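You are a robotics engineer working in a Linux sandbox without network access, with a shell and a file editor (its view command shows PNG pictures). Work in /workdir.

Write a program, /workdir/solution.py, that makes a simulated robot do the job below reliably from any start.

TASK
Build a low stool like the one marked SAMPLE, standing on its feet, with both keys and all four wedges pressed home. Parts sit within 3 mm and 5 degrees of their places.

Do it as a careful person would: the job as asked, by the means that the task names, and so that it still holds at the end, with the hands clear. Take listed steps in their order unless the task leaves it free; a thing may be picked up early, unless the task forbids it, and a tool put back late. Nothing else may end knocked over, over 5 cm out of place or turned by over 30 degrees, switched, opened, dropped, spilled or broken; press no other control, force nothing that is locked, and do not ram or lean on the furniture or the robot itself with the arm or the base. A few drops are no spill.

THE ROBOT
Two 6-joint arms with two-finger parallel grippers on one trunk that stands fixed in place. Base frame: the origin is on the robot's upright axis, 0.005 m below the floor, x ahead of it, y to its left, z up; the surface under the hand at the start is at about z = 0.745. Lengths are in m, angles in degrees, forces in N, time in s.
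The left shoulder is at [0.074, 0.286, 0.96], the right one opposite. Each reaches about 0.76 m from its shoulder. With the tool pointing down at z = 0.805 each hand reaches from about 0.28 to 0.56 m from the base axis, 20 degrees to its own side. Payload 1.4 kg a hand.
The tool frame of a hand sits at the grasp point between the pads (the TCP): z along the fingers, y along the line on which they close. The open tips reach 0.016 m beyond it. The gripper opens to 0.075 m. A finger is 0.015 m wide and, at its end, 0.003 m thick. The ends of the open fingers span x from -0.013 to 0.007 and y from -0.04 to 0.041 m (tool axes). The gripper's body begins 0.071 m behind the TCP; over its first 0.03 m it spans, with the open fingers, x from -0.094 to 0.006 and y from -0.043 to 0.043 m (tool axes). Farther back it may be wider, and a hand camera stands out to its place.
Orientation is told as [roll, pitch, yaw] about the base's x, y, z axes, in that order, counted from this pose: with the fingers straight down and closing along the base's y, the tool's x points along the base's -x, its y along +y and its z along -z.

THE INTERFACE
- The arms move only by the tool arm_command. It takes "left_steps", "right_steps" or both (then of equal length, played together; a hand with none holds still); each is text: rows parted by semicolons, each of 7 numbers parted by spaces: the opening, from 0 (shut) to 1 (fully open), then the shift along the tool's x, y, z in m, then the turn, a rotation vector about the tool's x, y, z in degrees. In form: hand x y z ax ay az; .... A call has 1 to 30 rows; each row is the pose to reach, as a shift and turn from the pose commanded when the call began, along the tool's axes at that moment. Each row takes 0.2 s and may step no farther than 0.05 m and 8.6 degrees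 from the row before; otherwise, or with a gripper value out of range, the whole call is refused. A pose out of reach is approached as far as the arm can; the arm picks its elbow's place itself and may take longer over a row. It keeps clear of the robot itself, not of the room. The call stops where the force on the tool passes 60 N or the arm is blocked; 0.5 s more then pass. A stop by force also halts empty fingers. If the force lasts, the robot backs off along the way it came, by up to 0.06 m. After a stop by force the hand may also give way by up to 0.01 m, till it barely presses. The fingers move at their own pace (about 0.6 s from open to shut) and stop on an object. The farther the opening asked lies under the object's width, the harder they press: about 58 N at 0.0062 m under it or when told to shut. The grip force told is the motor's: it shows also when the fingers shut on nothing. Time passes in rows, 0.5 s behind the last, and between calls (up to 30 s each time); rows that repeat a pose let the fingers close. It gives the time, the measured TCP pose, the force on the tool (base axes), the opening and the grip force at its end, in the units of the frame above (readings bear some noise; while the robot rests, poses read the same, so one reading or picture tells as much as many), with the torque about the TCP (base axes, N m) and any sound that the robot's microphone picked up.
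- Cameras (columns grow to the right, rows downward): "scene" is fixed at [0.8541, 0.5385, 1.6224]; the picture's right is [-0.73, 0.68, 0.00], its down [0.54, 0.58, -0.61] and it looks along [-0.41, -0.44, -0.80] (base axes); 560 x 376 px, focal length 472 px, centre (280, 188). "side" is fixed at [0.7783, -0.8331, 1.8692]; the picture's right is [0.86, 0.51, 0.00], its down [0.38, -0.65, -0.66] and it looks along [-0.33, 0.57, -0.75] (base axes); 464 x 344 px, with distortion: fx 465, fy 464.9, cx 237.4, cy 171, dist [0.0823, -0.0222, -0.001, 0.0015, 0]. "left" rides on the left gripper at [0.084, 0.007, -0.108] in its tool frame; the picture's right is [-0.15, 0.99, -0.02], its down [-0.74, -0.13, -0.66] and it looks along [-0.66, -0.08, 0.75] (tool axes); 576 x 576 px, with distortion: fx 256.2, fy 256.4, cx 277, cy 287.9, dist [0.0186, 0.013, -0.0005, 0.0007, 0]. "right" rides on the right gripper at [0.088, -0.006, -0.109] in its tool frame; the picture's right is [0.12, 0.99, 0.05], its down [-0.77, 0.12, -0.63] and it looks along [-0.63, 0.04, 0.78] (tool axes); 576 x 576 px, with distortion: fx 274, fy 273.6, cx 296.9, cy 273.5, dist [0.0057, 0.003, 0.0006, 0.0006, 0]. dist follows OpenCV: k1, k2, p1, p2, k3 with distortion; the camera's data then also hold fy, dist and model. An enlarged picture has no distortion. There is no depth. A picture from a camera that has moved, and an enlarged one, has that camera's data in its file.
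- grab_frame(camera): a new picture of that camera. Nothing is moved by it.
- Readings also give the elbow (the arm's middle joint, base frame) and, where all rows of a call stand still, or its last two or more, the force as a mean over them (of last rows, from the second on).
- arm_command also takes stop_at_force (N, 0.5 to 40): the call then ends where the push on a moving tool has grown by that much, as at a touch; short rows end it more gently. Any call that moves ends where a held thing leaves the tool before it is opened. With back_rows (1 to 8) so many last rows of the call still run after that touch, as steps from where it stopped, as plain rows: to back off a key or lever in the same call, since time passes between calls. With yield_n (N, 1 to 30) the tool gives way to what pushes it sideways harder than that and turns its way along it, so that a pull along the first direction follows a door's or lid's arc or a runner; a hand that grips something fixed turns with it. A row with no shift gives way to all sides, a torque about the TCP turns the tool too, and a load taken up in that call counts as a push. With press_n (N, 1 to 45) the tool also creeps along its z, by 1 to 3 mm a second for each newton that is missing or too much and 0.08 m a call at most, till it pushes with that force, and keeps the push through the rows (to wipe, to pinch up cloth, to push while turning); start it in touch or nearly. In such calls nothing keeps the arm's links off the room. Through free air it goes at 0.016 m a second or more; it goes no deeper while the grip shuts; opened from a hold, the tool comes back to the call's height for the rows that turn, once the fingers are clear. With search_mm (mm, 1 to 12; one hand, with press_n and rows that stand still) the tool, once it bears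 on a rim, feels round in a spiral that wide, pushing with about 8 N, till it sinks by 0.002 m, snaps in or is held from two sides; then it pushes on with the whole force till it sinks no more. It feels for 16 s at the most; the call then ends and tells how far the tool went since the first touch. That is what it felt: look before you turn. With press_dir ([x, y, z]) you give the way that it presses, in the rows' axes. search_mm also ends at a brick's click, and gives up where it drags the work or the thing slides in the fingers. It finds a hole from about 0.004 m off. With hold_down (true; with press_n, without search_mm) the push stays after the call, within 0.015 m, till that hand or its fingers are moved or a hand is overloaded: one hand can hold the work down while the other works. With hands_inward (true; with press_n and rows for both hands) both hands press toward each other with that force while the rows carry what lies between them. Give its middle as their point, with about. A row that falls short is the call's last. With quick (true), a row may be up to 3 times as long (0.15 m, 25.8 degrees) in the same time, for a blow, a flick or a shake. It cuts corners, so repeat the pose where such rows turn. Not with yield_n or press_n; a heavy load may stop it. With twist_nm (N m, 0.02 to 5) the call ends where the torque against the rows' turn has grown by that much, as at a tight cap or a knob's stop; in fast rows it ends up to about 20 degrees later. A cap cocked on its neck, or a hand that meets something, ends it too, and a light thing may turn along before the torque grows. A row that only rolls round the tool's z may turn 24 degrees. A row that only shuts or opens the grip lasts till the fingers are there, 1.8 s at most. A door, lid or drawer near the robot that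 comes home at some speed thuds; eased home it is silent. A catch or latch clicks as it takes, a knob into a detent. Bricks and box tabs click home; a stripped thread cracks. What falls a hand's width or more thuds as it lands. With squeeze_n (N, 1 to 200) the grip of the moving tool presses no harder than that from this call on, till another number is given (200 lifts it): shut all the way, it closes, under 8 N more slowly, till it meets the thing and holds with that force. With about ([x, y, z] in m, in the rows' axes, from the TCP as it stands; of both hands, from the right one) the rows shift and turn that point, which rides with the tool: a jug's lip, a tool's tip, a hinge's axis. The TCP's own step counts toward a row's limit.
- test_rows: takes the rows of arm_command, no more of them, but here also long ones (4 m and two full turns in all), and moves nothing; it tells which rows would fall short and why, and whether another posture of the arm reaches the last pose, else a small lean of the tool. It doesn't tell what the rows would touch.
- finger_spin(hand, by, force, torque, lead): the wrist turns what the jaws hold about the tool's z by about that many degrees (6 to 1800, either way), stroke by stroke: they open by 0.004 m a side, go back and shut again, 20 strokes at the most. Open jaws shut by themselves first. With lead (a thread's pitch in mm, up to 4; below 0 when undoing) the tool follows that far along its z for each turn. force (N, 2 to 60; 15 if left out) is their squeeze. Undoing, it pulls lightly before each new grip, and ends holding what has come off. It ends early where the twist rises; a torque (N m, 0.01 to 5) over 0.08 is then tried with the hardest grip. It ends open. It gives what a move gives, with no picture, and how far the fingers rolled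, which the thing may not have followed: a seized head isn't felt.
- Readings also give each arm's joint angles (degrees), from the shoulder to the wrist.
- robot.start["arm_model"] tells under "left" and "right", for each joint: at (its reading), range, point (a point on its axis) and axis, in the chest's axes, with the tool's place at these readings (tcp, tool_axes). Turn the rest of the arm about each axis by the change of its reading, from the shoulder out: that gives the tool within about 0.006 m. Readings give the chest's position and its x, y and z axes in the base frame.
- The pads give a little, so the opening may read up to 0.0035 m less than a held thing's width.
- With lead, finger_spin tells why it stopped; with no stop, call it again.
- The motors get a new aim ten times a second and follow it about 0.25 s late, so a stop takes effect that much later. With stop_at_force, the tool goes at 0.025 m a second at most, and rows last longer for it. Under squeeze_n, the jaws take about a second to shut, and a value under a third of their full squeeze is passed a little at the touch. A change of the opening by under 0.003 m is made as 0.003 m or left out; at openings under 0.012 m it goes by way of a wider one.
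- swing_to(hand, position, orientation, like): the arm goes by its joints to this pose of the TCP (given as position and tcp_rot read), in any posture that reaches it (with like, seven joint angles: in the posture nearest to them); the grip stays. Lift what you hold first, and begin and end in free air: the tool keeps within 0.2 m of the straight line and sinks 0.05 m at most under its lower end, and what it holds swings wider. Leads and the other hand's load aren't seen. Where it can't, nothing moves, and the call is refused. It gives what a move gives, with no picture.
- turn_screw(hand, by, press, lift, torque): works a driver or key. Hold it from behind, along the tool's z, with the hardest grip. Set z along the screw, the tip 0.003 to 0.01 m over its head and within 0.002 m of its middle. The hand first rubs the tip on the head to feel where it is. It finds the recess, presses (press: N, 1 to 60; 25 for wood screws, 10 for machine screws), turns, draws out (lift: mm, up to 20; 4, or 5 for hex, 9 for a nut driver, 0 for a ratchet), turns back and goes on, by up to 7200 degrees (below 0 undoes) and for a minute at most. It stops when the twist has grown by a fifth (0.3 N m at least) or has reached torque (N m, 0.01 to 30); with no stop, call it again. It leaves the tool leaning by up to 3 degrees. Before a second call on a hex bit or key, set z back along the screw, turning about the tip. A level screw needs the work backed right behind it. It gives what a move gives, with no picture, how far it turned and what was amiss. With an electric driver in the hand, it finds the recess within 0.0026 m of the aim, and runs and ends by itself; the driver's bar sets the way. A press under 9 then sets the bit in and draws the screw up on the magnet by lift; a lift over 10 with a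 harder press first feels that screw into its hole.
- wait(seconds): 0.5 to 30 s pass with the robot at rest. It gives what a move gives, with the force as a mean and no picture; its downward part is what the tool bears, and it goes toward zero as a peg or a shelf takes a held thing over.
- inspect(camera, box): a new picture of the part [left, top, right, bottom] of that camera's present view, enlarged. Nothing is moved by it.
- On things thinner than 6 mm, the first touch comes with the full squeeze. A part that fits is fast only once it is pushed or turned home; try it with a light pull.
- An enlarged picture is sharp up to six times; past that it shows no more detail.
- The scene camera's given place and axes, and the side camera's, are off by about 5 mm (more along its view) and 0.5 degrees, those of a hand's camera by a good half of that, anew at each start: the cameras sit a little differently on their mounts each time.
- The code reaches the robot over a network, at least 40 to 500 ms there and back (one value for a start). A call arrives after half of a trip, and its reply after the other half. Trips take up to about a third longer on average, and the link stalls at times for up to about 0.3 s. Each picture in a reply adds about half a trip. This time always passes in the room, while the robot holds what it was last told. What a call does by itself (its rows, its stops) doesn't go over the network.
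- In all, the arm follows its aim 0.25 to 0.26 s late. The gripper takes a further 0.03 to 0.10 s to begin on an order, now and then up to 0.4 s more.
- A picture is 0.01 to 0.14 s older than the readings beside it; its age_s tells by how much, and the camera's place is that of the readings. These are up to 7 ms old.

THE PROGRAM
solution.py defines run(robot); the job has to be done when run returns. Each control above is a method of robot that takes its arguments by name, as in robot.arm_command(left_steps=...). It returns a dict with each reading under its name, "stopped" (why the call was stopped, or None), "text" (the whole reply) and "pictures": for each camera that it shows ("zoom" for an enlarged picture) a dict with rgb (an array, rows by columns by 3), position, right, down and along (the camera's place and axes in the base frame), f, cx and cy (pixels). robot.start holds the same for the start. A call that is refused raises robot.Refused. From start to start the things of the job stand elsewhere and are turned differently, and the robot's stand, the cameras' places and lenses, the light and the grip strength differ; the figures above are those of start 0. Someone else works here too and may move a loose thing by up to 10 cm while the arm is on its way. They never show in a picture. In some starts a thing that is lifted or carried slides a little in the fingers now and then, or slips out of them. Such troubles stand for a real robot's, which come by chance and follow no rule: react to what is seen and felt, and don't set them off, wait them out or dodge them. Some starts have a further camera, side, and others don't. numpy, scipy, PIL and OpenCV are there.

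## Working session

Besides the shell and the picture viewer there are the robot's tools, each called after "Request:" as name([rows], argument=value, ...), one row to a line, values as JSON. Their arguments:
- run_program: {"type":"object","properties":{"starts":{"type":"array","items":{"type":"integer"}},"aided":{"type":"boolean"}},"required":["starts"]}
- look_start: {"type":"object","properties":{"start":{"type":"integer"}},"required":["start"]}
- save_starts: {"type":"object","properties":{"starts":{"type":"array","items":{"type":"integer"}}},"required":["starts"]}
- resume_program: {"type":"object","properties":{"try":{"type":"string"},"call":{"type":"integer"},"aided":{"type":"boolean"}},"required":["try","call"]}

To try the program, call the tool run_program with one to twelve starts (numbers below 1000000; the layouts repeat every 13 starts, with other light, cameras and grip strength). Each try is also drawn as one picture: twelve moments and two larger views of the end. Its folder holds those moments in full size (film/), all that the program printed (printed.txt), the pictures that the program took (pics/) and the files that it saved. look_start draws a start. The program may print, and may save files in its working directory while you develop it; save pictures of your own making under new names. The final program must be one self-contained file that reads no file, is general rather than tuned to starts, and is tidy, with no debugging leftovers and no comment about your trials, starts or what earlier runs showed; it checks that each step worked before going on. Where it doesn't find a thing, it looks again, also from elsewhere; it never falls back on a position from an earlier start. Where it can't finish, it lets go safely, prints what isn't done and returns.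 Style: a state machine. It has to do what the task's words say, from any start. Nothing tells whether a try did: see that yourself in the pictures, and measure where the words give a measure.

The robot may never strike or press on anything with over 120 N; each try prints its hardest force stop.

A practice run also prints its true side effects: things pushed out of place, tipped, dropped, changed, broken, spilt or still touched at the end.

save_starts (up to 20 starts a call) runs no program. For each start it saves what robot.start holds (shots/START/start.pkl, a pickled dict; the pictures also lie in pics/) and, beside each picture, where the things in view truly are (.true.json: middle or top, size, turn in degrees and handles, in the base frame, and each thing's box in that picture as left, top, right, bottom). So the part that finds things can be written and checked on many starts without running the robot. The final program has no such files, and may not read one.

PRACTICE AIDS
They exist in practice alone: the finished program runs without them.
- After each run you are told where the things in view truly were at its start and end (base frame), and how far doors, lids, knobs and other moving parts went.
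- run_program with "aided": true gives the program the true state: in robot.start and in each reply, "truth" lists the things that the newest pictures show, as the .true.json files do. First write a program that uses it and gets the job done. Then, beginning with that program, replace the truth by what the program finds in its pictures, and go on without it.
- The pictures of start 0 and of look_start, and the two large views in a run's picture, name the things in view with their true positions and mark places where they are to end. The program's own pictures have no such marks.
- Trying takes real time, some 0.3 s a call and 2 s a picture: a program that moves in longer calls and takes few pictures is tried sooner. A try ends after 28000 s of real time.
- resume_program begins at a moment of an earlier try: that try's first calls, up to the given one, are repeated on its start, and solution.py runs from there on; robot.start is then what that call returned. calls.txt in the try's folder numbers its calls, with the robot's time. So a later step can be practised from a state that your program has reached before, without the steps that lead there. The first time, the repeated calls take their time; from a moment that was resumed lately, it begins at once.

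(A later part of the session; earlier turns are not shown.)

```bash
cd /workdir && sed -n 1,400p src/j_job.py
```

```text
# ----------------------------------------------------------------------------
# The job
# ----------------------------------------------------------------------------

# Where the left hand looks round, as x, y, z, yaw and tilt; the right one mirrors it.
TOUR = ((0.38, 0.2, 0.96, 0, 0), (0.38, 0.2, 0.96, 100, -20), (0.3, 0.2, 0.96, 40, 45), (0.3, 0.2, 0.96, -80, 45),
        (0.46, 0.2, 0.96, -120, -20))
# For keys and wedges: how far the hole's rim lies above their place, and the axis along which they fit closely.
HOLES = {"key": (33.4, Y), "wedge": (14, X)}


# How many states may pass without progress; a setback counts as several.
PATIENCE, SETBACK = 70, 4


class Job:
    """A state machine: each state is a method that returns the next one."""

    def __init__(self, robot):
        self.rig = Rig(robot)
        self.scene = self.rig.scene
        self.finder = Finder(self.rig)
        self.hands = Hands(self.rig)
        self.parts, self.slots = self.finder.parts, make_slots()
        self.planner, self.suspect, self.lost = None, None, {}
        self.surveyed = self.sited = self.levelled = self.threaded = False
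        self.closings = self.progress = self.stalled = 0

    def run(self, state):
        while state:
            if DEBUG: DEBUG.state(self, state)
            try:
                state = state()
            except (Setback, self.rig.robot.Refused) as setback:
                print("Setback in %s: %s" % (state.__name__, setback))
                if DEBUG: DEBUG.setback(self, setback)
                state, self.suspect = self.recover, getattr(setback, "thing", None)
                self.stalled += SETBACK
            progress = sum(bool(slot.part) + slot.driven for slot in self.slots) + self.sited + self.threaded
            self.progress, self.stalled = (progress, 0) if progress > self.progress else (self.progress, self.stalled + 1)
            if state and self.stalled > PATIENCE:
                return self.give_up()

    def next_step(self):
        """Check the work so far and choose what to do."""
        if not self.surveyed:
            return self.survey
        self.rig.heard = ""
        self.take_stock()
        slots, slot, arm = self.slots, self.next_slot(), self.carrier()
        if self.finder.missing():
            return self.search
        if self.planner is None:
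            return self.measure_bench
        if self.overturned() and not arm:
            return self.tip_part
        if not self.sited:
            return self.choose_site
        if arm:
            fitting = {"end": self.set_end, "stretcher": self.fit_stretcher, "key": self.start_pin, "wedge": self.start_pin,
                       "board": self.lay_board}
            usable = arm.load.kind == slot.kind and arm.fumbles < 3 and self.planner.is_passable(arm, self.way(slot))
            return fitting.get(slot.kind, self.park) if usable else self.park
        if self.strayed_feet():
            return self.reclaim_feet
        if slot in slots[:2] or self.planner.unready(self.layout()):
            return self.clear_site
        if slots[2].part and not self.threaded:
            if self.planner.holder.load is None:
                return self.hold_first_end
            if slots[3].part and not self.levelled:
                return self.level_stretcher
            if slots[4].part:
                return self.thread_second_end
        if self.proud_pins():
            return self.drive_key if self.proud_pins()[0].kind == "key" else self.drive_wedge
        if self.threaded and self.frame_is_open():
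            return self.close_frame
        return self.fetch_part if slot else self.inspect_stool

    # -- where things are and belong -----------------------------------------

    def layout(self):
        return {part: part.world() for part in self.parts}

    def next_slot(self):
        return next((slot for slot in self.slots if slot.part is None), None)

    def slot_of(self, part):
        return next((slot for slot in self.slots if slot.part is part), None)

    def carrier(self):
        """The arm that holds a part which isn't built in yet."""
        return next((arm for arm in self.rig.arms.values() if arm.load and not self.slot_of(arm.load)), None)

    def home(self, slot, host=None):
        """A slot's pose at the site or, more closely, on the part that fills another slot."""
        scale = self.scene.scale
        return (self.planner.site if host is None else host.part.world() @ inv(host.home(scale))) @ slot.home(scale)

    def seat(self, slot):
        return self.home(slot, slot.host)

    def way(self, slot):
        return self.seat(slot) @ inv(slot.home(self.scene.scale)) @ slot.way(self.scene.scale)

    def upright(self, slot, x=0.0, height=0.0):
        """A slot's pose at the site, shifted along the stool and upward."""
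        return self.home(slot) @ self.hands.mm(x, 0, height)

    @staticmethod
    def offset(part, T):
        """Where a part is against a pose, in that pose's axes."""
        return (inv(T) @ part.world())[:3, 3]

    # -- taking stock --------------------------------------------------------

    def survey(self):
        """Find all things with the fixed cameras, then let each hand look round and learn where it truly is."""
        rig, hands, finder = self.rig, self.hands, self.finder
        for arm in rig.arms.values():
            hands.rest(arm, 0)
        views = [rig.picture(name) for name in (*rig.fixed_cameras, *HANDS)]
        for view in views[:len(rig.fixed_cameras)]:
            finder.find(view)
        hands.compare(views)
        for view in views:
            finder.find(view)
        for arm in rig.arms.values():
            for x, y, z, yaw, tilt in TOUR:
                rig.travel(arm, tool_pose((x, y * arm.side, z), yaw * arm.side, tilt))
                view = rig.picture(arm.hand)
                hands.compare([view])
                finder.find(view)
            hands.rest(arm)
        self.surveyed = True
        return self.next_step

    def take_stock(self):
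        """See with the fixed cameras whether the larger things are where they were."""
        def gone(report):
            return [node for node, (share, weight) in report.items() if share < 0.3 and weight > 15]

        views = [self.rig.picture(name) for name in self.rig.fixed_cameras]
        shifted_things = gone(self.hands.compare(views))
        if shifted_things:
            for node in gone(self.hands.compare(views, [node for node in shifted_things if self.rig.bench in node.chain()], 30)):
                self.lose(node)

    def lose(self, part):
        """Mark a part as missing, unless a hand or the closed frame has it."""
        fast = [arm.load for arm in self.rig.arms.values()] + list(self.hands.towed) + [slot.part for slot in self.slots[:5] if self.threaded]
        if part in self.parts and part.shape and part not in fast:
            if DEBUG: print('!! lost',part.kind,'[%d]'%self.rig.robot.n)
            self.lost[part] = part.parent, part.world()
            self.finder.show(part, False)

    def refile(self, part, parent, last):
        """A part that is found again stays in its slot only if it is about where it was; one that fell into its hole stays there."""
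        if not self.slot_of(part) and self.is_in_hole(part):
            slot, parent = self.next_slot(), self.planner.stool
            slot.part, last = part, pose(part.world()[:3, 3], self.seat(slot)[:3, :3])
        T = min((part.world() @ flip for flip in FLIPS), key=lambda twin: angle_between(twin, last))
        slot, stayed = self.slot_of(part), distance(T, last) < 0.012 and angle_between(T, last) < 15
        if DEBUG: print('!! found',part.kind,'moved %.0f turned %.0f'%(1000*distance(T,last),angle_between(T,last)),'up',T[2,:3]*100,'low %.0f'%(1000*(heights(self.scene.solid(part,T[None]))[0]-self.rig.floor())),'[%d]'%self.rig.robot.n)
        if slot and (stayed or len(self.scene.family(part)) > 1):
            part.parent, part.T = parent, inv(parent.world()) @ T
        elif slot:
            slot.part, slot.pushes, slot.driven = None, 0, False
            self.hands.towed = {foot: end for foot, end in self.hands.towed.items() if end is not part}

    def search(self):
        """Look for a missing thing with all cameras, then from nearer: where it was, where wood shows, and anywhere."""
        rig, hands, finder = self.rig, self.hands, self.finder
        thing = next(node for node in finder.missing() if node.parent not in finder.missing())
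        shape = SHAPES[thing.kind]
        for arm in rig.free_arms():
            hands.rest(arm)
        views = [rig.picture(name) for name in (*rig.fixed_cameras, *HANDS)]
        hands.compare(views)
        for view in views:
            finder.find(view, self.lost)
        strays = sorted((stray for view in views for stray in finder.stray_wood(view, thing.kind)), key=lambda stray: -stray[0])
        spots = [point for _, point in strays] + [np.r_[rig.random.uniform((0.3, -0.5), (0.7, 0.6)), rig.floor()]]
        if thing in self.lost:
            last = apply(thing.world(), shape.middle * self.scene.scale)
            spots = sorted(spots, key=lambda point: np.linalg.norm(point - last))
            spots.insert(int(np.linalg.norm(spots[0] - last) < 0.12 and not self.slot_of(thing)), last)
        if DEBUG: print('  spots',np.array(spots)*1000)
        for _ in range(3):
            if thing.shape or not spots:
                break
            self.search_near(thing, spots[0], 0.08 + 2 * shape.radius)
            spots = [point for point in spots if np.linalg.norm(point - spots[0]) > 0.05]
        for part in [part for part in self.lost if part.shape]:
            self.refile(part, *self.lost.pop(part))
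        if thing.shape is None:
            raise Setback("the %s can't be found" % thing.kind)
        return self.next_step

    def search_near(self, thing, point, span):
        outlines, views = {}, []
        for views in self.hands.look_round(point, span):
            self.hands.compare(views)
            self.finder.find(views[0], self.lost)
            if thing.shape:
                return
            outlines.update({tuple(view.camera.world()[:3, 3].round(1)): view.frozen() for view in views})
        if thing in self.parts and views:
            self.finder.find_fallen(thing, list(outlines.values()), views, point)
            if thing.shape:
                self.hands.compare(views, [thing])

    # -- setbacks ------------------------------------------------------------

    def recover(self):
        self.levelled = False
        for arm in self.rig.arms.values():
            self.free_hand(arm)
        if self.closings:
            self.hands.unsettle(self.planner.stool, 5)
        self.lose(self.suspect)
        return self.next_step

    def free_hand(self, arm):
        """Find out what a hand still holds, and get it clear of the work."""
        rig, hands, part = self.rig, self.hands, arm.load
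        rig.relax(arm)
        held = arm.width > arm.gripped - 0.004
        if part is None:
            if rig.room(arm, [arm.joints()], arm.width, rig.things())[0] < 0.015:
                hands.withdraw(arm)
        elif part.kind in PINS and (self.slot_of(part) or (held and self.has_entered(arm))):
            self.leave_pin(arm)
        elif held:
            hands.back_out(arm)
        else:
            hands.let_slip(arm)
            self.lose(part)
            hands.withdraw(arm)

    def park(self):
        """Set a load down that can't be used as it is held."""
        arm = self.carrier()
        part = arm.load
        self.hands.shed(arm, self.planner.parking(arm))
        self.lose(part)
        return self.next_step

    def give_up(self):
        """Let go of everything safely and tell what isn't done."""
        def let_go(arm):
            if arm is self.carrier():
                self.hands.shed(arm, self.planner.parking(arm))
            elif arm.load:
                (self.leave_pin if arm.load.kind in PINS else self.leave_end)(arm)

        def retire(arm):
            if arm.load is None:
                self.hands.rest(arm)

        for step, arm in itertools.product((self.free_hand, let_go, let_go, retire), self.rig.arms.values()):
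            try:
                step(arm)
            except (Setback, self.rig.robot.Refused) as setback:
                print("Setback in letting go: %s" % setback)
        self.report()

    def report(self):
        def is_off(slot):
            T = self.home(slot, self.slots[3]) if self.threaded else self.home(slot)
            return distance(slot.part.world(), T) > 0.003 or angle_between(slot.part.world(), T) > 5

        faults = {"not found": self.finder.missing(),
                  "not built in": [slot for slot in self.slots if slot.part is None],
                  "not pressed home": self.proud_pins(),
                  "not in its place": [slot for slot in self.slots if slot.part and is_off(slot)]}
        lines = ["%s: %s" % (fault, ", ".join(thing.kind for thing in things)) for fault, things in faults.items() if things]
        print("Not done; %s." % "; ".join(lines) if lines else "Done: the stool is built.")

    # -- bringing parts ------------------------------------------------------

    def measure_bench(self):
        edge = self.finder.near_edge([self.rig.picture(name) for name in self.rig.fixed_cameras])
        self.planner = Planner(self.rig, self.parts, self.slots, edge)
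        return self.tip_part if self.overturned() else self.choose_site

    def overturned(self):
        return [part for part in self.parts if part.parent is self.rig.bench and is_overturned(part.kind, part.world())]

    def tip_part(self):
        """Roll a part that lies on a wrong face onto the next one, with both hands free for that."""
        planner, part = self.planner, self.overturned()[0]
        if planner.holder.load:
            self.leave_end(planner.holder)
        plans = (planner.handier(part, self.layout(), roll) for roll in (71, 66, 0))
        plan = next(filter(None, plans), None) or planner.tug(part, self.layout())
        if plan is None:
            raise Setback("the %s can't be turned over" % part.kind)
        self.hands.move(part, plan)
        return self.next_step

    def choose_site(self):
        if self.planner.choose_site() is None:
            raise Setback("there is no place to build the stool")
        self.sited = True
        return self.clear_site

    def clear_site(self):
        """Move one part off the site or one foot onto it."""
        feet = self.slots[:2]
        move = self.planner.next_move(self.layout(), {slot.part: slot for slot in feet if slot.part})
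        if move is None:
            if not self.slots[2].part:
                self.sited, feet[0].part, feet[1].part = False, None, None
            raise Setback("the site can't be cleared")
        part, slot, plan = move
        self.hands.move(part, plan)
        if slot and distance(part.world(), plan.way[-1]) < 0.008:
            slot.part = part
        return self.next_step

    def strayed_feet(self):
        """The slots whose foot has been pushed off its place before its end came."""
        homes = {end.host: self.home(end.host) for end in (self.slots[2], self.slots[4]) if end.host.part and not end.part}
        return [slot for slot, T in homes.items() if distance(slot.part.world(), T) > 0.015 or angle_between(slot.part.world(), T) > 12]

    def reclaim_feet(self):
        for slot in self.strayed_feet():
            slot.part = None
        return self.clear_site

    def supply(self, slot):
        return self.planner.supply(slot.kind, [part for part in self.parts if not self.slot_of(part)])

    def fetch_part(self):
        """Fetch a part that can go straight into the next slot."""
        rig, planner, slot = self.rig, self.planner, self.next_slot()
        way, arms = self.way(slot), planner.arms_for(slot.kind)
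        for margin, part in itertools.product(MARGINS, self.supply(slot)):
            plan = planner.choose(slot.kind, part.world(), way, arms, rig.things([part]), rig.busy(), margin)
            if plan:
                self.hands.fetch(part, plan)
                return self.next_step
        return self.shift_part

    def shift_part(self):
        """No part can go straight into the next slot: move one toward a place from which it can."""
        planner, slot = self.planner, self.next_slot()
        if slot is self.slots[3] and planner.holder.load:
            self.leave_end(planner.holder)
        for part in self.supply(slot):
            plan = planner.aside(part, self.layout(), [slot]) or planner.tug(part, self.layout())
            if plan:
                self.hands.move(part, plan)
                return self.next_step if planner.delivery(part, part.world(), slot, self.layout()) else self.shift_part
        if planner.holder.load is None:
            raise Setback("no %s can be brought to its place" % slot.kind)
        self.leave_end(planner.holder)
        return self.shift_part

    # -- the frame -----------------------------------------------------------

    def set_end(self):
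        """Lower an end into its foot. The builder keeps hold of the second one, if it has it by its faces."""
        hands, slot, arm = self.hands, self.next_slot(), self.carrier()
        end, foot = arm.load, slot.host.part

        def home(height=0):
            return self.seat(slot) @ hands.mm(0, 0, height)

        hands.carry(arm, home(38), [foot])
        for _ in range(3):
            hands.line_up(arm, lambda: home(22), [foot], home()[:3, 3])
            hands.bring(arm, home(10), step=0.003)
            if self.offset(end, home())[2] < 0.0135:
                hands.bring(arm, home(1.5), step=0.005)
                hands.unsettle(foot, 1)
                hands.watch([arm], [end, foot])
                if self.offset(end, home())[2] < 0.006:
                    break
        else:
            raise Setback("the end doesn't go into its foot")
        slot.part, hands.towed[foot], arm.way_out = end, end, None
        if slot is self.slots[2] or abs(end.T[1, 0]) < 0.5:
            self.leave_end(arm)
        return self.next_step

    def leave_end(self, arm):
        """Let an end down in its foot and let go of it; a stretcher in it alone is first leant on the bench."""
        hands, end = self.hands, arm.load
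        foot = self.slot_of(end).host.part
        lean = 14 * (len(self.scene.family(end)) > 1 and not self.threaded)
        hands.bring(arm, foot.world() @ hands.mm(21, 0, 0) @ pose(R=rot(Y, lean)) @ hands.mm(-21, 0, 23), step=0.003)
        hands.release(arm, foot, hands.mm(0, 0, 24), (0.3, 0.3, 0.1), (0.2, 1.2, 0.3))
        hands.towed.pop(foot, None)
        hands.unsettle(foot, 1.5)
        hands.withdraw(arm)
```

```bash
cd /workdir && sed -n 400,800p src/j_job.py
```

```text
        hands.withdraw(arm)
        hands.watch([arm], [end])

    def take_end(self, slot, shift):
        """Take a standing end by its faces, so that it can be brought to its slot shifted by some millimetres."""
        end = slot.part
        for margin in MARGINS:
            plan = self.planner.hold(slot, end.world(), shift, self.rig.things([end]), margin)
            if plan:
                self.hands.take(end, plan)
                self.hands.towed[slot.host.part] = end
                return
        raise Setback("an end can't be held")

    def hold_first_end(self):
        """The holder takes the first end and draws it out, with its foot, to make room for the second."""
        hands, slot, holder = self.hands, self.slots[2], self.planner.holder
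        self.take_end(slot, -SPARE)
        hands.bring(holder, lifted(slot.part.world(), 0.002), self.upright(slot, -SPARE, 2), step=0.008)
        hands.watch([holder], [slot.part], hands.middle(slot.part), 0.22)
        return self.next_step

    def thread(self, home, host, mouth, depth):
        """The builder slides its load along the stretcher's tenon till it is within some millimetres of home."""
        rig, hands, scale = self.rig, self.hands, self.scene.scale
        arm, holder = self.planner.builder, self.planner.holder
        for _ in range(3):
            hands.line_up(arm, lambda: home(61), [host], mouth, [holder])
            held, left = holder.tool.T, 56
            for force in (0, 0, 3, 6, 9):
                push = force * home(0)[:3, 0]
                goal = home(max(left - 14, 36) if left > 46 else depth - 5)
                if force:
                    rig.glide_both({arm: (hands.tool_for(arm, goal), arm.yielding(-push, mouth)),
                                    holder: (held, holder.yielding(push, mouth))}, 0.002)
                    rig.relax(arm, holder)
                else:
                    hands.bring(arm, goal, step=0.003)
                hands.watch([arm, holder], [arm.load, host])
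                left = self.offset(arm.load, home(0))[0] * 1000 / scale
                if DEBUG: print('   thread',force,self.offset(arm.load, home(0))*1000,np.degrees(rotvec(inv(home(0))@arm.load.world())),arm.force,holder.force)
                if left < depth:
                    return
                if left > 53.5:
                    break
        raise Setback("the stretcher doesn't go into an end")

    def fit_stretcher(self):
        hands, arm, holder = self.hands, self.planner.builder, self.planner.holder
        end, stretcher = holder.load, arm.load

        def home(out, height=0):
            return end.world() @ hands.mm(95 + out, 0, 32 + height)

        mouth = (end.world() @ hands.mm(10, 0, 54))[:3, 3]
        hands.carry(arm, home(SPARE + 10, 10))
        hands.watch([holder], [end], mouth, 0.2)
        self.thread(home, end, mouth, 2)
        self.rig.relax(arm)
        sagging = hands.mm(0, 0, 54) @ pose(R=rot(Y, 2)) @ hands.mm(95, 0, -22)
        hands.release(arm, end, sagging, (1, 1.5, 2), (0.5, 1.3, 1.2))
        self.slots[3].part, self.levelled = stretcher, False
        hands.withdraw(arm, 0.06)
        hands.unsettle(end, 1)
        hands.watch([arm, holder], [stretcher], hands.middle(stretcher), 0.3)
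        return self.next_step

    def level_stretcher(self):
        """The holder leans the first end back till the stretcher's free tip is a little above its final height."""
        hands, slots, holder = self.hands, self.slots, self.planner.holder
        end, stretcher = slots[2].part, slots[3].part
        for _ in range(4):
            level, tip = self.upright(slots[3], -SPARE, 3), hands.mm(141, 0, 22)
            point = (level @ tip)[:3, 3]
            self.rig.settle(holder, level @ inv(end.T @ stretcher.T), 0.002, point)
            self.scene.loosen(stretcher, 0.3, 0.3)
            hands.watch([holder], [stretcher], point, 0.25)
            miss = (stretcher.world() @ tip)[:3, 3] - point
            if DEBUG: print('   tip miss',miss*1000)
            if -0.002 < miss[2] < 0.004 and np.linalg.norm(miss) < 0.006:
                self.levelled = True
                return self.next_step
        raise Setback("the stretcher can't be held level")

    def thread_second_end(self):
        """Slide the second end, with its foot, over the stretcher's tip."""
        hands, arm, stretcher = self.hands, self.planner.builder, self.slots[3].part

        def home(out):
            T = stretcher.world()
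            x, y, _ = (T @ hands.mm(95, 0, 0))[:3, 3]
            return flat_pose(x, y, 0, yaw_of(T)) @ hands.mm(out, 0, 0) @ pose((T @ hands.mm(141, 0, -31.5))[2, 3] * Z)

        if arm.load is None:
            self.take_end(self.slots[4], -24)
        self.thread(home, stretcher, (stretcher.world() @ hands.mm(141, 0, 22))[:3, 3], 46)
        self.threaded, arm.way_out = True, None
        return self.close_frame

    def gaps(self):
        """How far each end stands off the stretcher's shoulder."""
        return [np.sign(slot.place[0]) * (inv(self.home(slot, self.slots[3])) @ slot.part.world() @ self.hands.mm(0, 0, 54))[0, 3]
                for slot in (self.slots[2], self.slots[4])]

    def frame_is_open(self):
        """Whether an end is still held, or stands so far off that it would be in its key's way."""
        unkeyed = [gap for gap, key in zip(self.gaps(), self.slots[5:7]) if key.part is None]
        return bool(self.hands.towed) or (self.closings < 4 and max(unkeyed, default=0) > 0.0018)

    def close_frame(self):
        """Both hands push the ends home on the stretcher and let go."""
        hands, planner, slots, scale = self.hands, self.planner, self.slots, self.scene.scale
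        ends, stretcher = {planner.holder: slots[2], planner.builder: slots[4]}, slots[3].part
        for arm, slot in ends.items():
            if arm.load is None:
                self.take_end(slot, 0)
        self.squeeze(1.5, 2, 0.004)
        for force in (4, 8, 14)[min(self.closings, 2):]:
            self.squeeze(0, force, 0.001)
            self.squeeze(-1, 0, 0.001)
            hands.watch(ends, [arm.load for arm in ends])
            if DEBUG: print('   gaps',np.array(self.gaps())*1000)
            if sum(self.gaps()) < 0.003:
                break
        self.closings, hands.towed = self.closings + 1, {}
        self.scene.loosen(planner.stool, (4, 4, 0), (0, 0, 2))
        for arm, slot in ends.items():
            hands.release(arm, planner.stool, slot.home(scale), (2, 0.4, 0.1), (0.2, 1.2, 0.8))
            self.scene.reset(slot.host.part, planner.stool, slot.host.home(scale), (2, 0.6, 0.01), (0.01, 0.01, 1))
        self.jolt()
        for arm in ends:
            hands.withdraw(arm)
        hands.watch(ends, [slot.part for slot in slots[2:5]], hands.middle(stretcher), 0.35)
        if DEBUG: print('   gaps',np.array(self.gaps())*1000)
        return self.next_step

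    def squeeze(self, height, force, step):
        """Push both ends against the stretcher's shoulders, their feet a little ahead."""
        hands, planner, goals = self.hands, self.planner, {}
        for arm, slot, side in ((planner.holder, self.slots[2], 1), (planner.builder, self.slots[4], -1)):
            mortise = self.upright(slot, 0, 54 + height)
            T = mortise @ pose(R=rot(Y, -side)) @ hands.mm(0, 0, -54)
            goals[arm] = hands.tool_for(arm, T), arm.yielding(side * force * mortise[:3, 0], mortise[:3, 3])
        self.rig.glide_both(goals, step)
        if DEBUG: print('   closed',[a.force for a in goals],[np.degrees(rotvec(inv(planner.site)@a.load.world())) for a in goals])

    # -- keys, boards and wedges ---------------------------------------------

    def jolt(self):
        """Allow that the stool has slid on the bench and that its joints have worked; the stretcher rests in its mortises."""
        hands, stool = self.hands, self.planner.stool
        hands.unsettle(stool, 1.5)
        for slot in self.slots:
            if slot.kind == "stretcher":
                resting = slot.home(self.scene.scale) @ hands.mm(0, 0, -0.4)
                self.scene.reset(slot.part, stool, resting, (0.01, 0.01, 0.3), (0.5, 0.15, 0.01))
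            elif slot.part:
                self.scene.loosen(slot.part, (0.4, 0.15, 0.1), (0.1, 0.3, 0.2))

    def start_pin(self):
        """Start a key or wedge in its hole: tilted, one edge of its tip dips in and is slid against the wall."""
        rig, hands, planner = self.rig, self.hands, self.planner
        slot, arm = self.next_slot(), self.carrier()
        (rim, tight), host = HOLES[slot.kind], slot.host.part

        def at(height, aside=0.0, tilt=0.0):
            gap = np.sign(slot.lean) * (self.gaps()[int(slot.lean > 0)] / 2 - 0.0006)
            return self.seat(slot) @ pose(gap * X) @ hands.mm(*height * Z + aside * tight) @ pose(R=rot(np.cross(Z, tight), tilt))

        def has_room(T, slack=0.0):
            tool = hands.tool_for(arm, T)
            return arm.leeway(tool) > 1 and rig.room(arm, [inverse(arm.hand, tool)], arm.gripped + slack, rig.things())[0] > 0.001

        mouth = at(rim)[:3, 3]
        if DEBUG: pin = arm.load
        hands.carry(arm, at(rim + 16) @ hands.mm(6 * np.sign(slot.lean), 0, 0), [host])
        tilts = [next((side * tilt for tilt in (11, 8, 5) if has_room(at(rim - 5, 0, side * tilt))), 2 * side) for side in (1, -1)]
        for tilt in sorted(tilts, key=abs, reverse=True) * 3:
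            side = np.sign(tilt)
            self.jolt()
            hands.line_up(arm, lambda: at(rim + 5, -2.5 * side, tilt), [host], mouth)
            if DEBUG: print('   lined up',tilt,self.offset(pin, at(rim))*1000,arm.force)
            wall = 2 * side * planner.site[:3, :3] @ tight
            steps = ((-2.5, -2.5, 0 * Z), (-2, 0.5, wall - Z), (-0.7, 0.5, wall - Z), (-6, 0.5, wall - 2 * Z))
            hands.bring(arm, *[at(rim + height, aside * side, tilt) for height, aside, _ in steps], step=0.001,
                        forces=[force for _, _, force in steps])
            if DEBUG: print('   slid',self.offset(pin, at(rim))*1000,arm.force)
            hands.bring(arm, at(rim - 8), step=0.005, forces=[-4 * Z])
            if DEBUG: print('   straight',self.offset(pin, at(rim))*1000,arm.force)
            rig.relax(arm)
            if self.has_entered(arm):
                break
        else:
            raise Setback("the %s doesn't go into its hole" % slot.kind)
        levels = range(27, 5 if slot.kind == "key" else -1, -3)
        deepest = min(itertools.takewhile(lambda height: has_room(at(height - 1), 0.008), levels), default=27)
        rig.sink(arm, mouth, hands.tool_for(arm, at(deepest))[2, 3], 22 if slot.kind == "key" else 6)
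        if deepest == 0:
            rig.press(arm, mouth)
        rig.relax(arm)
        self.leave_pin(arm)
        return self.next_step

    def is_in_hole(self, pin, slack=0.0):
        """Whether a part is a key or wedge with its tip in the next hole, or within some slack of that."""
        slot = self.next_slot()
        if slot is None or slot.kind != pin.kind or pin.kind not in PINS:
            return False
        *aside, height = self.offset(pin, self.seat(slot) @ self.hands.mm(0, 0, HOLES[pin.kind][0]))
        if DEBUG: print('   seen',np.r_[aside,height]*1000)
        return height < slack - 0.0012 and math.hypot(*aside) < slack + 0.008 and tilt_of(pin.world()) < 30

    def has_entered(self, arm):
        """See whether a hand's load has entered the next hole; then it counts as built in and mustn't be pulled."""
        hands, slot, pin = self.hands, self.next_slot(), arm.load
        if self.is_in_hole(pin, 0.02):
            self.jolt()
            hands.unsettle(pin, 0.5)
            hands.compare(hands.pictures([arm], pin.world()[:3, 3] + 0.006 * Z), [slot.host.part, pin])
            if self.is_in_hole(pin) or "snap" in self.rig.heard:
                slot.part = pin
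        return self.slot_of(pin) is not None

    def leave_pin(self, arm):
        hands, planner, pin = self.hands, self.planner, arm.load
        self.slot_of(pin).driven = "snap" in self.rig.heard
        hands.release(arm, planner.stool, inv(planner.site) @ pin.world(), (1, 0.5, 1.5), (1.5, 2, 1), 0.01)
        hands.withdraw(arm, 0.03)
        self.jolt()
        hands.examine(arm, pin)
        if DEBUG: print('   pin',self.offset(pin, self.seat(self.slot_of(pin)))*1000,np.degrees(rotvec(inv(self.seat(self.slot_of(pin)))@pin.world())))

    def height(self, slot):
        """How far a key or wedge stands above its place."""
        return self.offset(slot.part, self.seat(slot))[2]

    def head(self, slot):
        return apply(slot.part.world(), SHAPES[slot.kind].high * Z * self.scene.scale)

    def proud_pins(self):
        """The slots whose key or wedge isn't home yet."""
        return [slot for slot in self.slots if slot.kind in PINS and slot.part and not slot.driven]

    def poise(self, slot):
        """Put shut fingertips just over a key or wedge; return the arm, and its tool's pose by the height over the head."""
        rig, planner, pin = self.rig, self.planner, slot.part

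        def above(height):
            return pose(self.head(slot) + height * Z, planner.site[:3, :3])

        way = np.array([above(height) for height in (0.02, 0, -0.001 - self.height(slot))])
        plan = planner.approach(make_pokes(), way, rig.things([pin]))
        if DEBUG: DEBUG.plan(pin, plan)
        self.hands.go(plan.arm, above(0.02) @ plan.grasp, 0.0)
        self.hands.watch([plan.arm], [pin])
        rig.glide(plan.arm, above(0.004) @ plan.grasp)
        rig.settle(plan.arm, above(0.004) @ plan.grasp, 0.0012)
        slot.pushes += 1
        return plan.arm, lambda height: above(height) @ plan.grasp

    def ease_off(self, arm, slot, over):
        """Raise the fingertips off a key or wedge and see how far it has gone."""
        pin = slot.part
        pin.T = pin.T @ pose(min(arm.tool.T[2, 3] + arm.force[2] / FLEX - over(0)[2, 3], 0) * Z)
        self.scene.loosen(pin, (0.5, 0.2, 2), (0.5, 1.5, 0.5))
        self.rig.relax(arm)
        self.rig.glide(arm, over(0.025))
        self.jolt()
        self.hands.examine(arm, pin)
        if DEBUG: print('   pin',self.offset(pin, self.seat(slot))*1000,np.degrees(rotvec(inv(self.seat(slot))@pin.world())))

    def drive_key(self):
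        """A key has no firm stop: it is pressed nearly home, then on by short strokes with a look after each."""
        rig, slot = self.rig, self.proud_pins()[0]

        def way():
            """Downward, righting the key and leaning it on its end, which keeps its tip out of the mortise."""
            aim = self.seat(slot) @ self.hands.mm(-6 * np.sign(slot.lean), 0, 64)
            return np.clip((aim[:3, 3] - self.head(slot)) * (30, 30, 0), -0.3, 0.3) - Z

        arm, over = self.poise(slot)
        travel = max(self.height(slot) - 0.005, 0.25 * self.height(slot))
        level, force = rig.sink(arm, self.head(slot), over(-travel)[2, 3], 40, way())
        self.ease_off(arm, slot, over)
        slot.limit, level, idle = max(slot.limit, force) + 8, level + 0.001, 0
        for _ in range(35):
            height = self.height(slot)
            if height < 0.0004 or force > (48 if height < 0.002 else min(slot.limit, 48 if height < 0.012 else 40)):
                break
            level -= min(height * min(0.2 + 0.05 * idle, 0.8), 0.004)
            T, lead = arm.bearing(lifted(over(0), level - over(0)[2, 3]), force * way(), self.head(slot))
            rig.glide(arm, over(0.004), T, T, T, T, step=0.005, leads=[share * lead for share in (0, 0, 0.5, 0.85, 1)])
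            if DEBUG: print('      sink left %.1f force %s'%(1000*(arm.tool.T[2, 3]-level),arm.force))
            force = max(arm.force[2], 0)
            self.ease_off(arm, slot, over)
            idle = idle + 1 if self.height(slot) > height - 0.0004 else 0
        slot.driven = self.height(slot) < 0.0004 * min(slot.pushes, 6)
        self.hands.withdraw(arm, 0.02)
        return self.next_step if slot.driven or self.height(slot) < 0.002 else self.square_key

    def square_key(self):
        """Free a key that has stuck, by pinching it flat against its end."""
        rig, hands, slot = self.rig, self.hands, self.proud_pins()[0]
        end = self.slots[2 if slot.lean < 0 else 4].part

        def astride(height):
            return end.world() @ hands.mm(8 * np.sign(slot.lean), 0, 96 + height)

        plan = self.planner.approach(make_clamps(), np.array([astride(height) for height in (50, 25, 0)]), rig.things())
        if DEBUG: DEBUG.plan(end, plan)
        hands.go(plan.arm, astride(50) @ plan.grasp, plan.opening)
        hands.watch([plan.arm], [end])
        rig.glide(plan.arm, astride(0) @ plan.grasp)
        rig.settle(plan.arm, astride(0) @ plan.grasp, 0.0015)
        rig.set_grip(plan.arm, 0, 5)
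        rig.set_grip(plan.arm, plan.opening)
        hands.withdraw(plan.arm)
        self.jolt()
        self.scene.loosen(slot.part, (1, 0.2, 0.5), (0.5, 2, 1.5))
        hands.examine(plan.arm, slot.part, [end])
        if DEBUG: print('   pin',self.offset(slot.part, self.seat(slot))*1000,np.degrees(rotvec(inv(self.seat(slot))@slot.part.world())))
        return self.next_step

    def drive_wedge(self):
        """Press a wedge harder and harder till it snaps home."""
        rig, slot = self.rig, self.proud_pins()[0]
        arm, over = self.poise(slot)
        rig.sink(arm, self.head(slot), over(-self.height(slot))[2, 3], 6)
        snapped = rig.press(arm, self.head(slot))
        self.ease_off(arm, slot, over)
        slot.driven = snapped or (slot.pushes > 1 and self.height(slot) < 0.0006)
        self.hands.withdraw(arm, 0.02)
        return self.next_step

    def lay_board(self):
        hands, planner, scale = self.hands, self.planner, self.scene.scale
        slot, arm = self.next_slot(), self.carrier()
        board, ends = arm.load, [self.slots[index].part for index in (2, 4)]

        def home(height=0):
            a, b = ((end.world() @ hands.mm(0, slot.place[1], 110 + height))[:3, 3] for end in ends)
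            return flat_pose(*(a + b) / 2, math.degrees(math.atan2(*(b - a)[1::-1])))

        def proud():
            return max((inv(home()) @ board.world() @ hands.mm(x, 0, 0))[2, 3] for x in (-95, 95))

        hands.carry(arm, home(38), ends)
        for _ in range(4):
            hands.line_up(arm, lambda: home(26), ends, [(home(20) @ hands.mm(x, 0, 0))[:3, 3] for x in (-95, 95)])
            hands.bring(arm, home(10), step=0.003)
            self.jolt()
            hands.unsettle(board, 1.5)
            hands.watch([arm], [board])
            if DEBUG: print('   board',self.offset(board, home())*1000,proud()*1000,arm.force)
            if proud() < 0.016 * scale:
                hands.bring(arm, home(-3), step=0.003)
                if DEBUG: print('   board',self.offset(board, home())*1000,proud()*1000,arm.force)
                if proud() < 0.003:
                    break
        else:
            raise Setback("the board doesn't go over its tenons")
        self.rig.relax(arm)
        hands.release(arm, planner.stool, slot.home(scale), (0.5, 0.5, 1.5), (0.5, 1, 0.3), 0.009)
        slot.part = board
        hands.withdraw(arm)
        self.jolt()
        hands.watch([arm], [board], home()[:3, 3], 0.3)
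        if DEBUG: print('   board',self.offset(board, home())*1000,proud()*1000,arm.force)
        return self.next_step

    def inspect_stool(self):
        """Look closely at both ends of the stool; a wedge that stands proud is pressed again."""
        hands = self.hands
        self.jolt()
        for key in self.slots[5:7]:
            for views in hands.look_round(self.head(key), 0.18, 1):
                hands.compare(views, [slot.part for slot in self.slots[9:]])
        for slot in self.slots[9:]:
            slot.driven = self.height(slot) < 0.001 or slot.pushes > 2
        if DEBUG: DEBUG.final(self)
        if self.proud_pins():
            return self.next_step
        for arm in self.rig.arms.values():
            hands.rest(arm)
        return self.report


def run(robot):
    job = Job(robot)
    job.run(job.survey)
```

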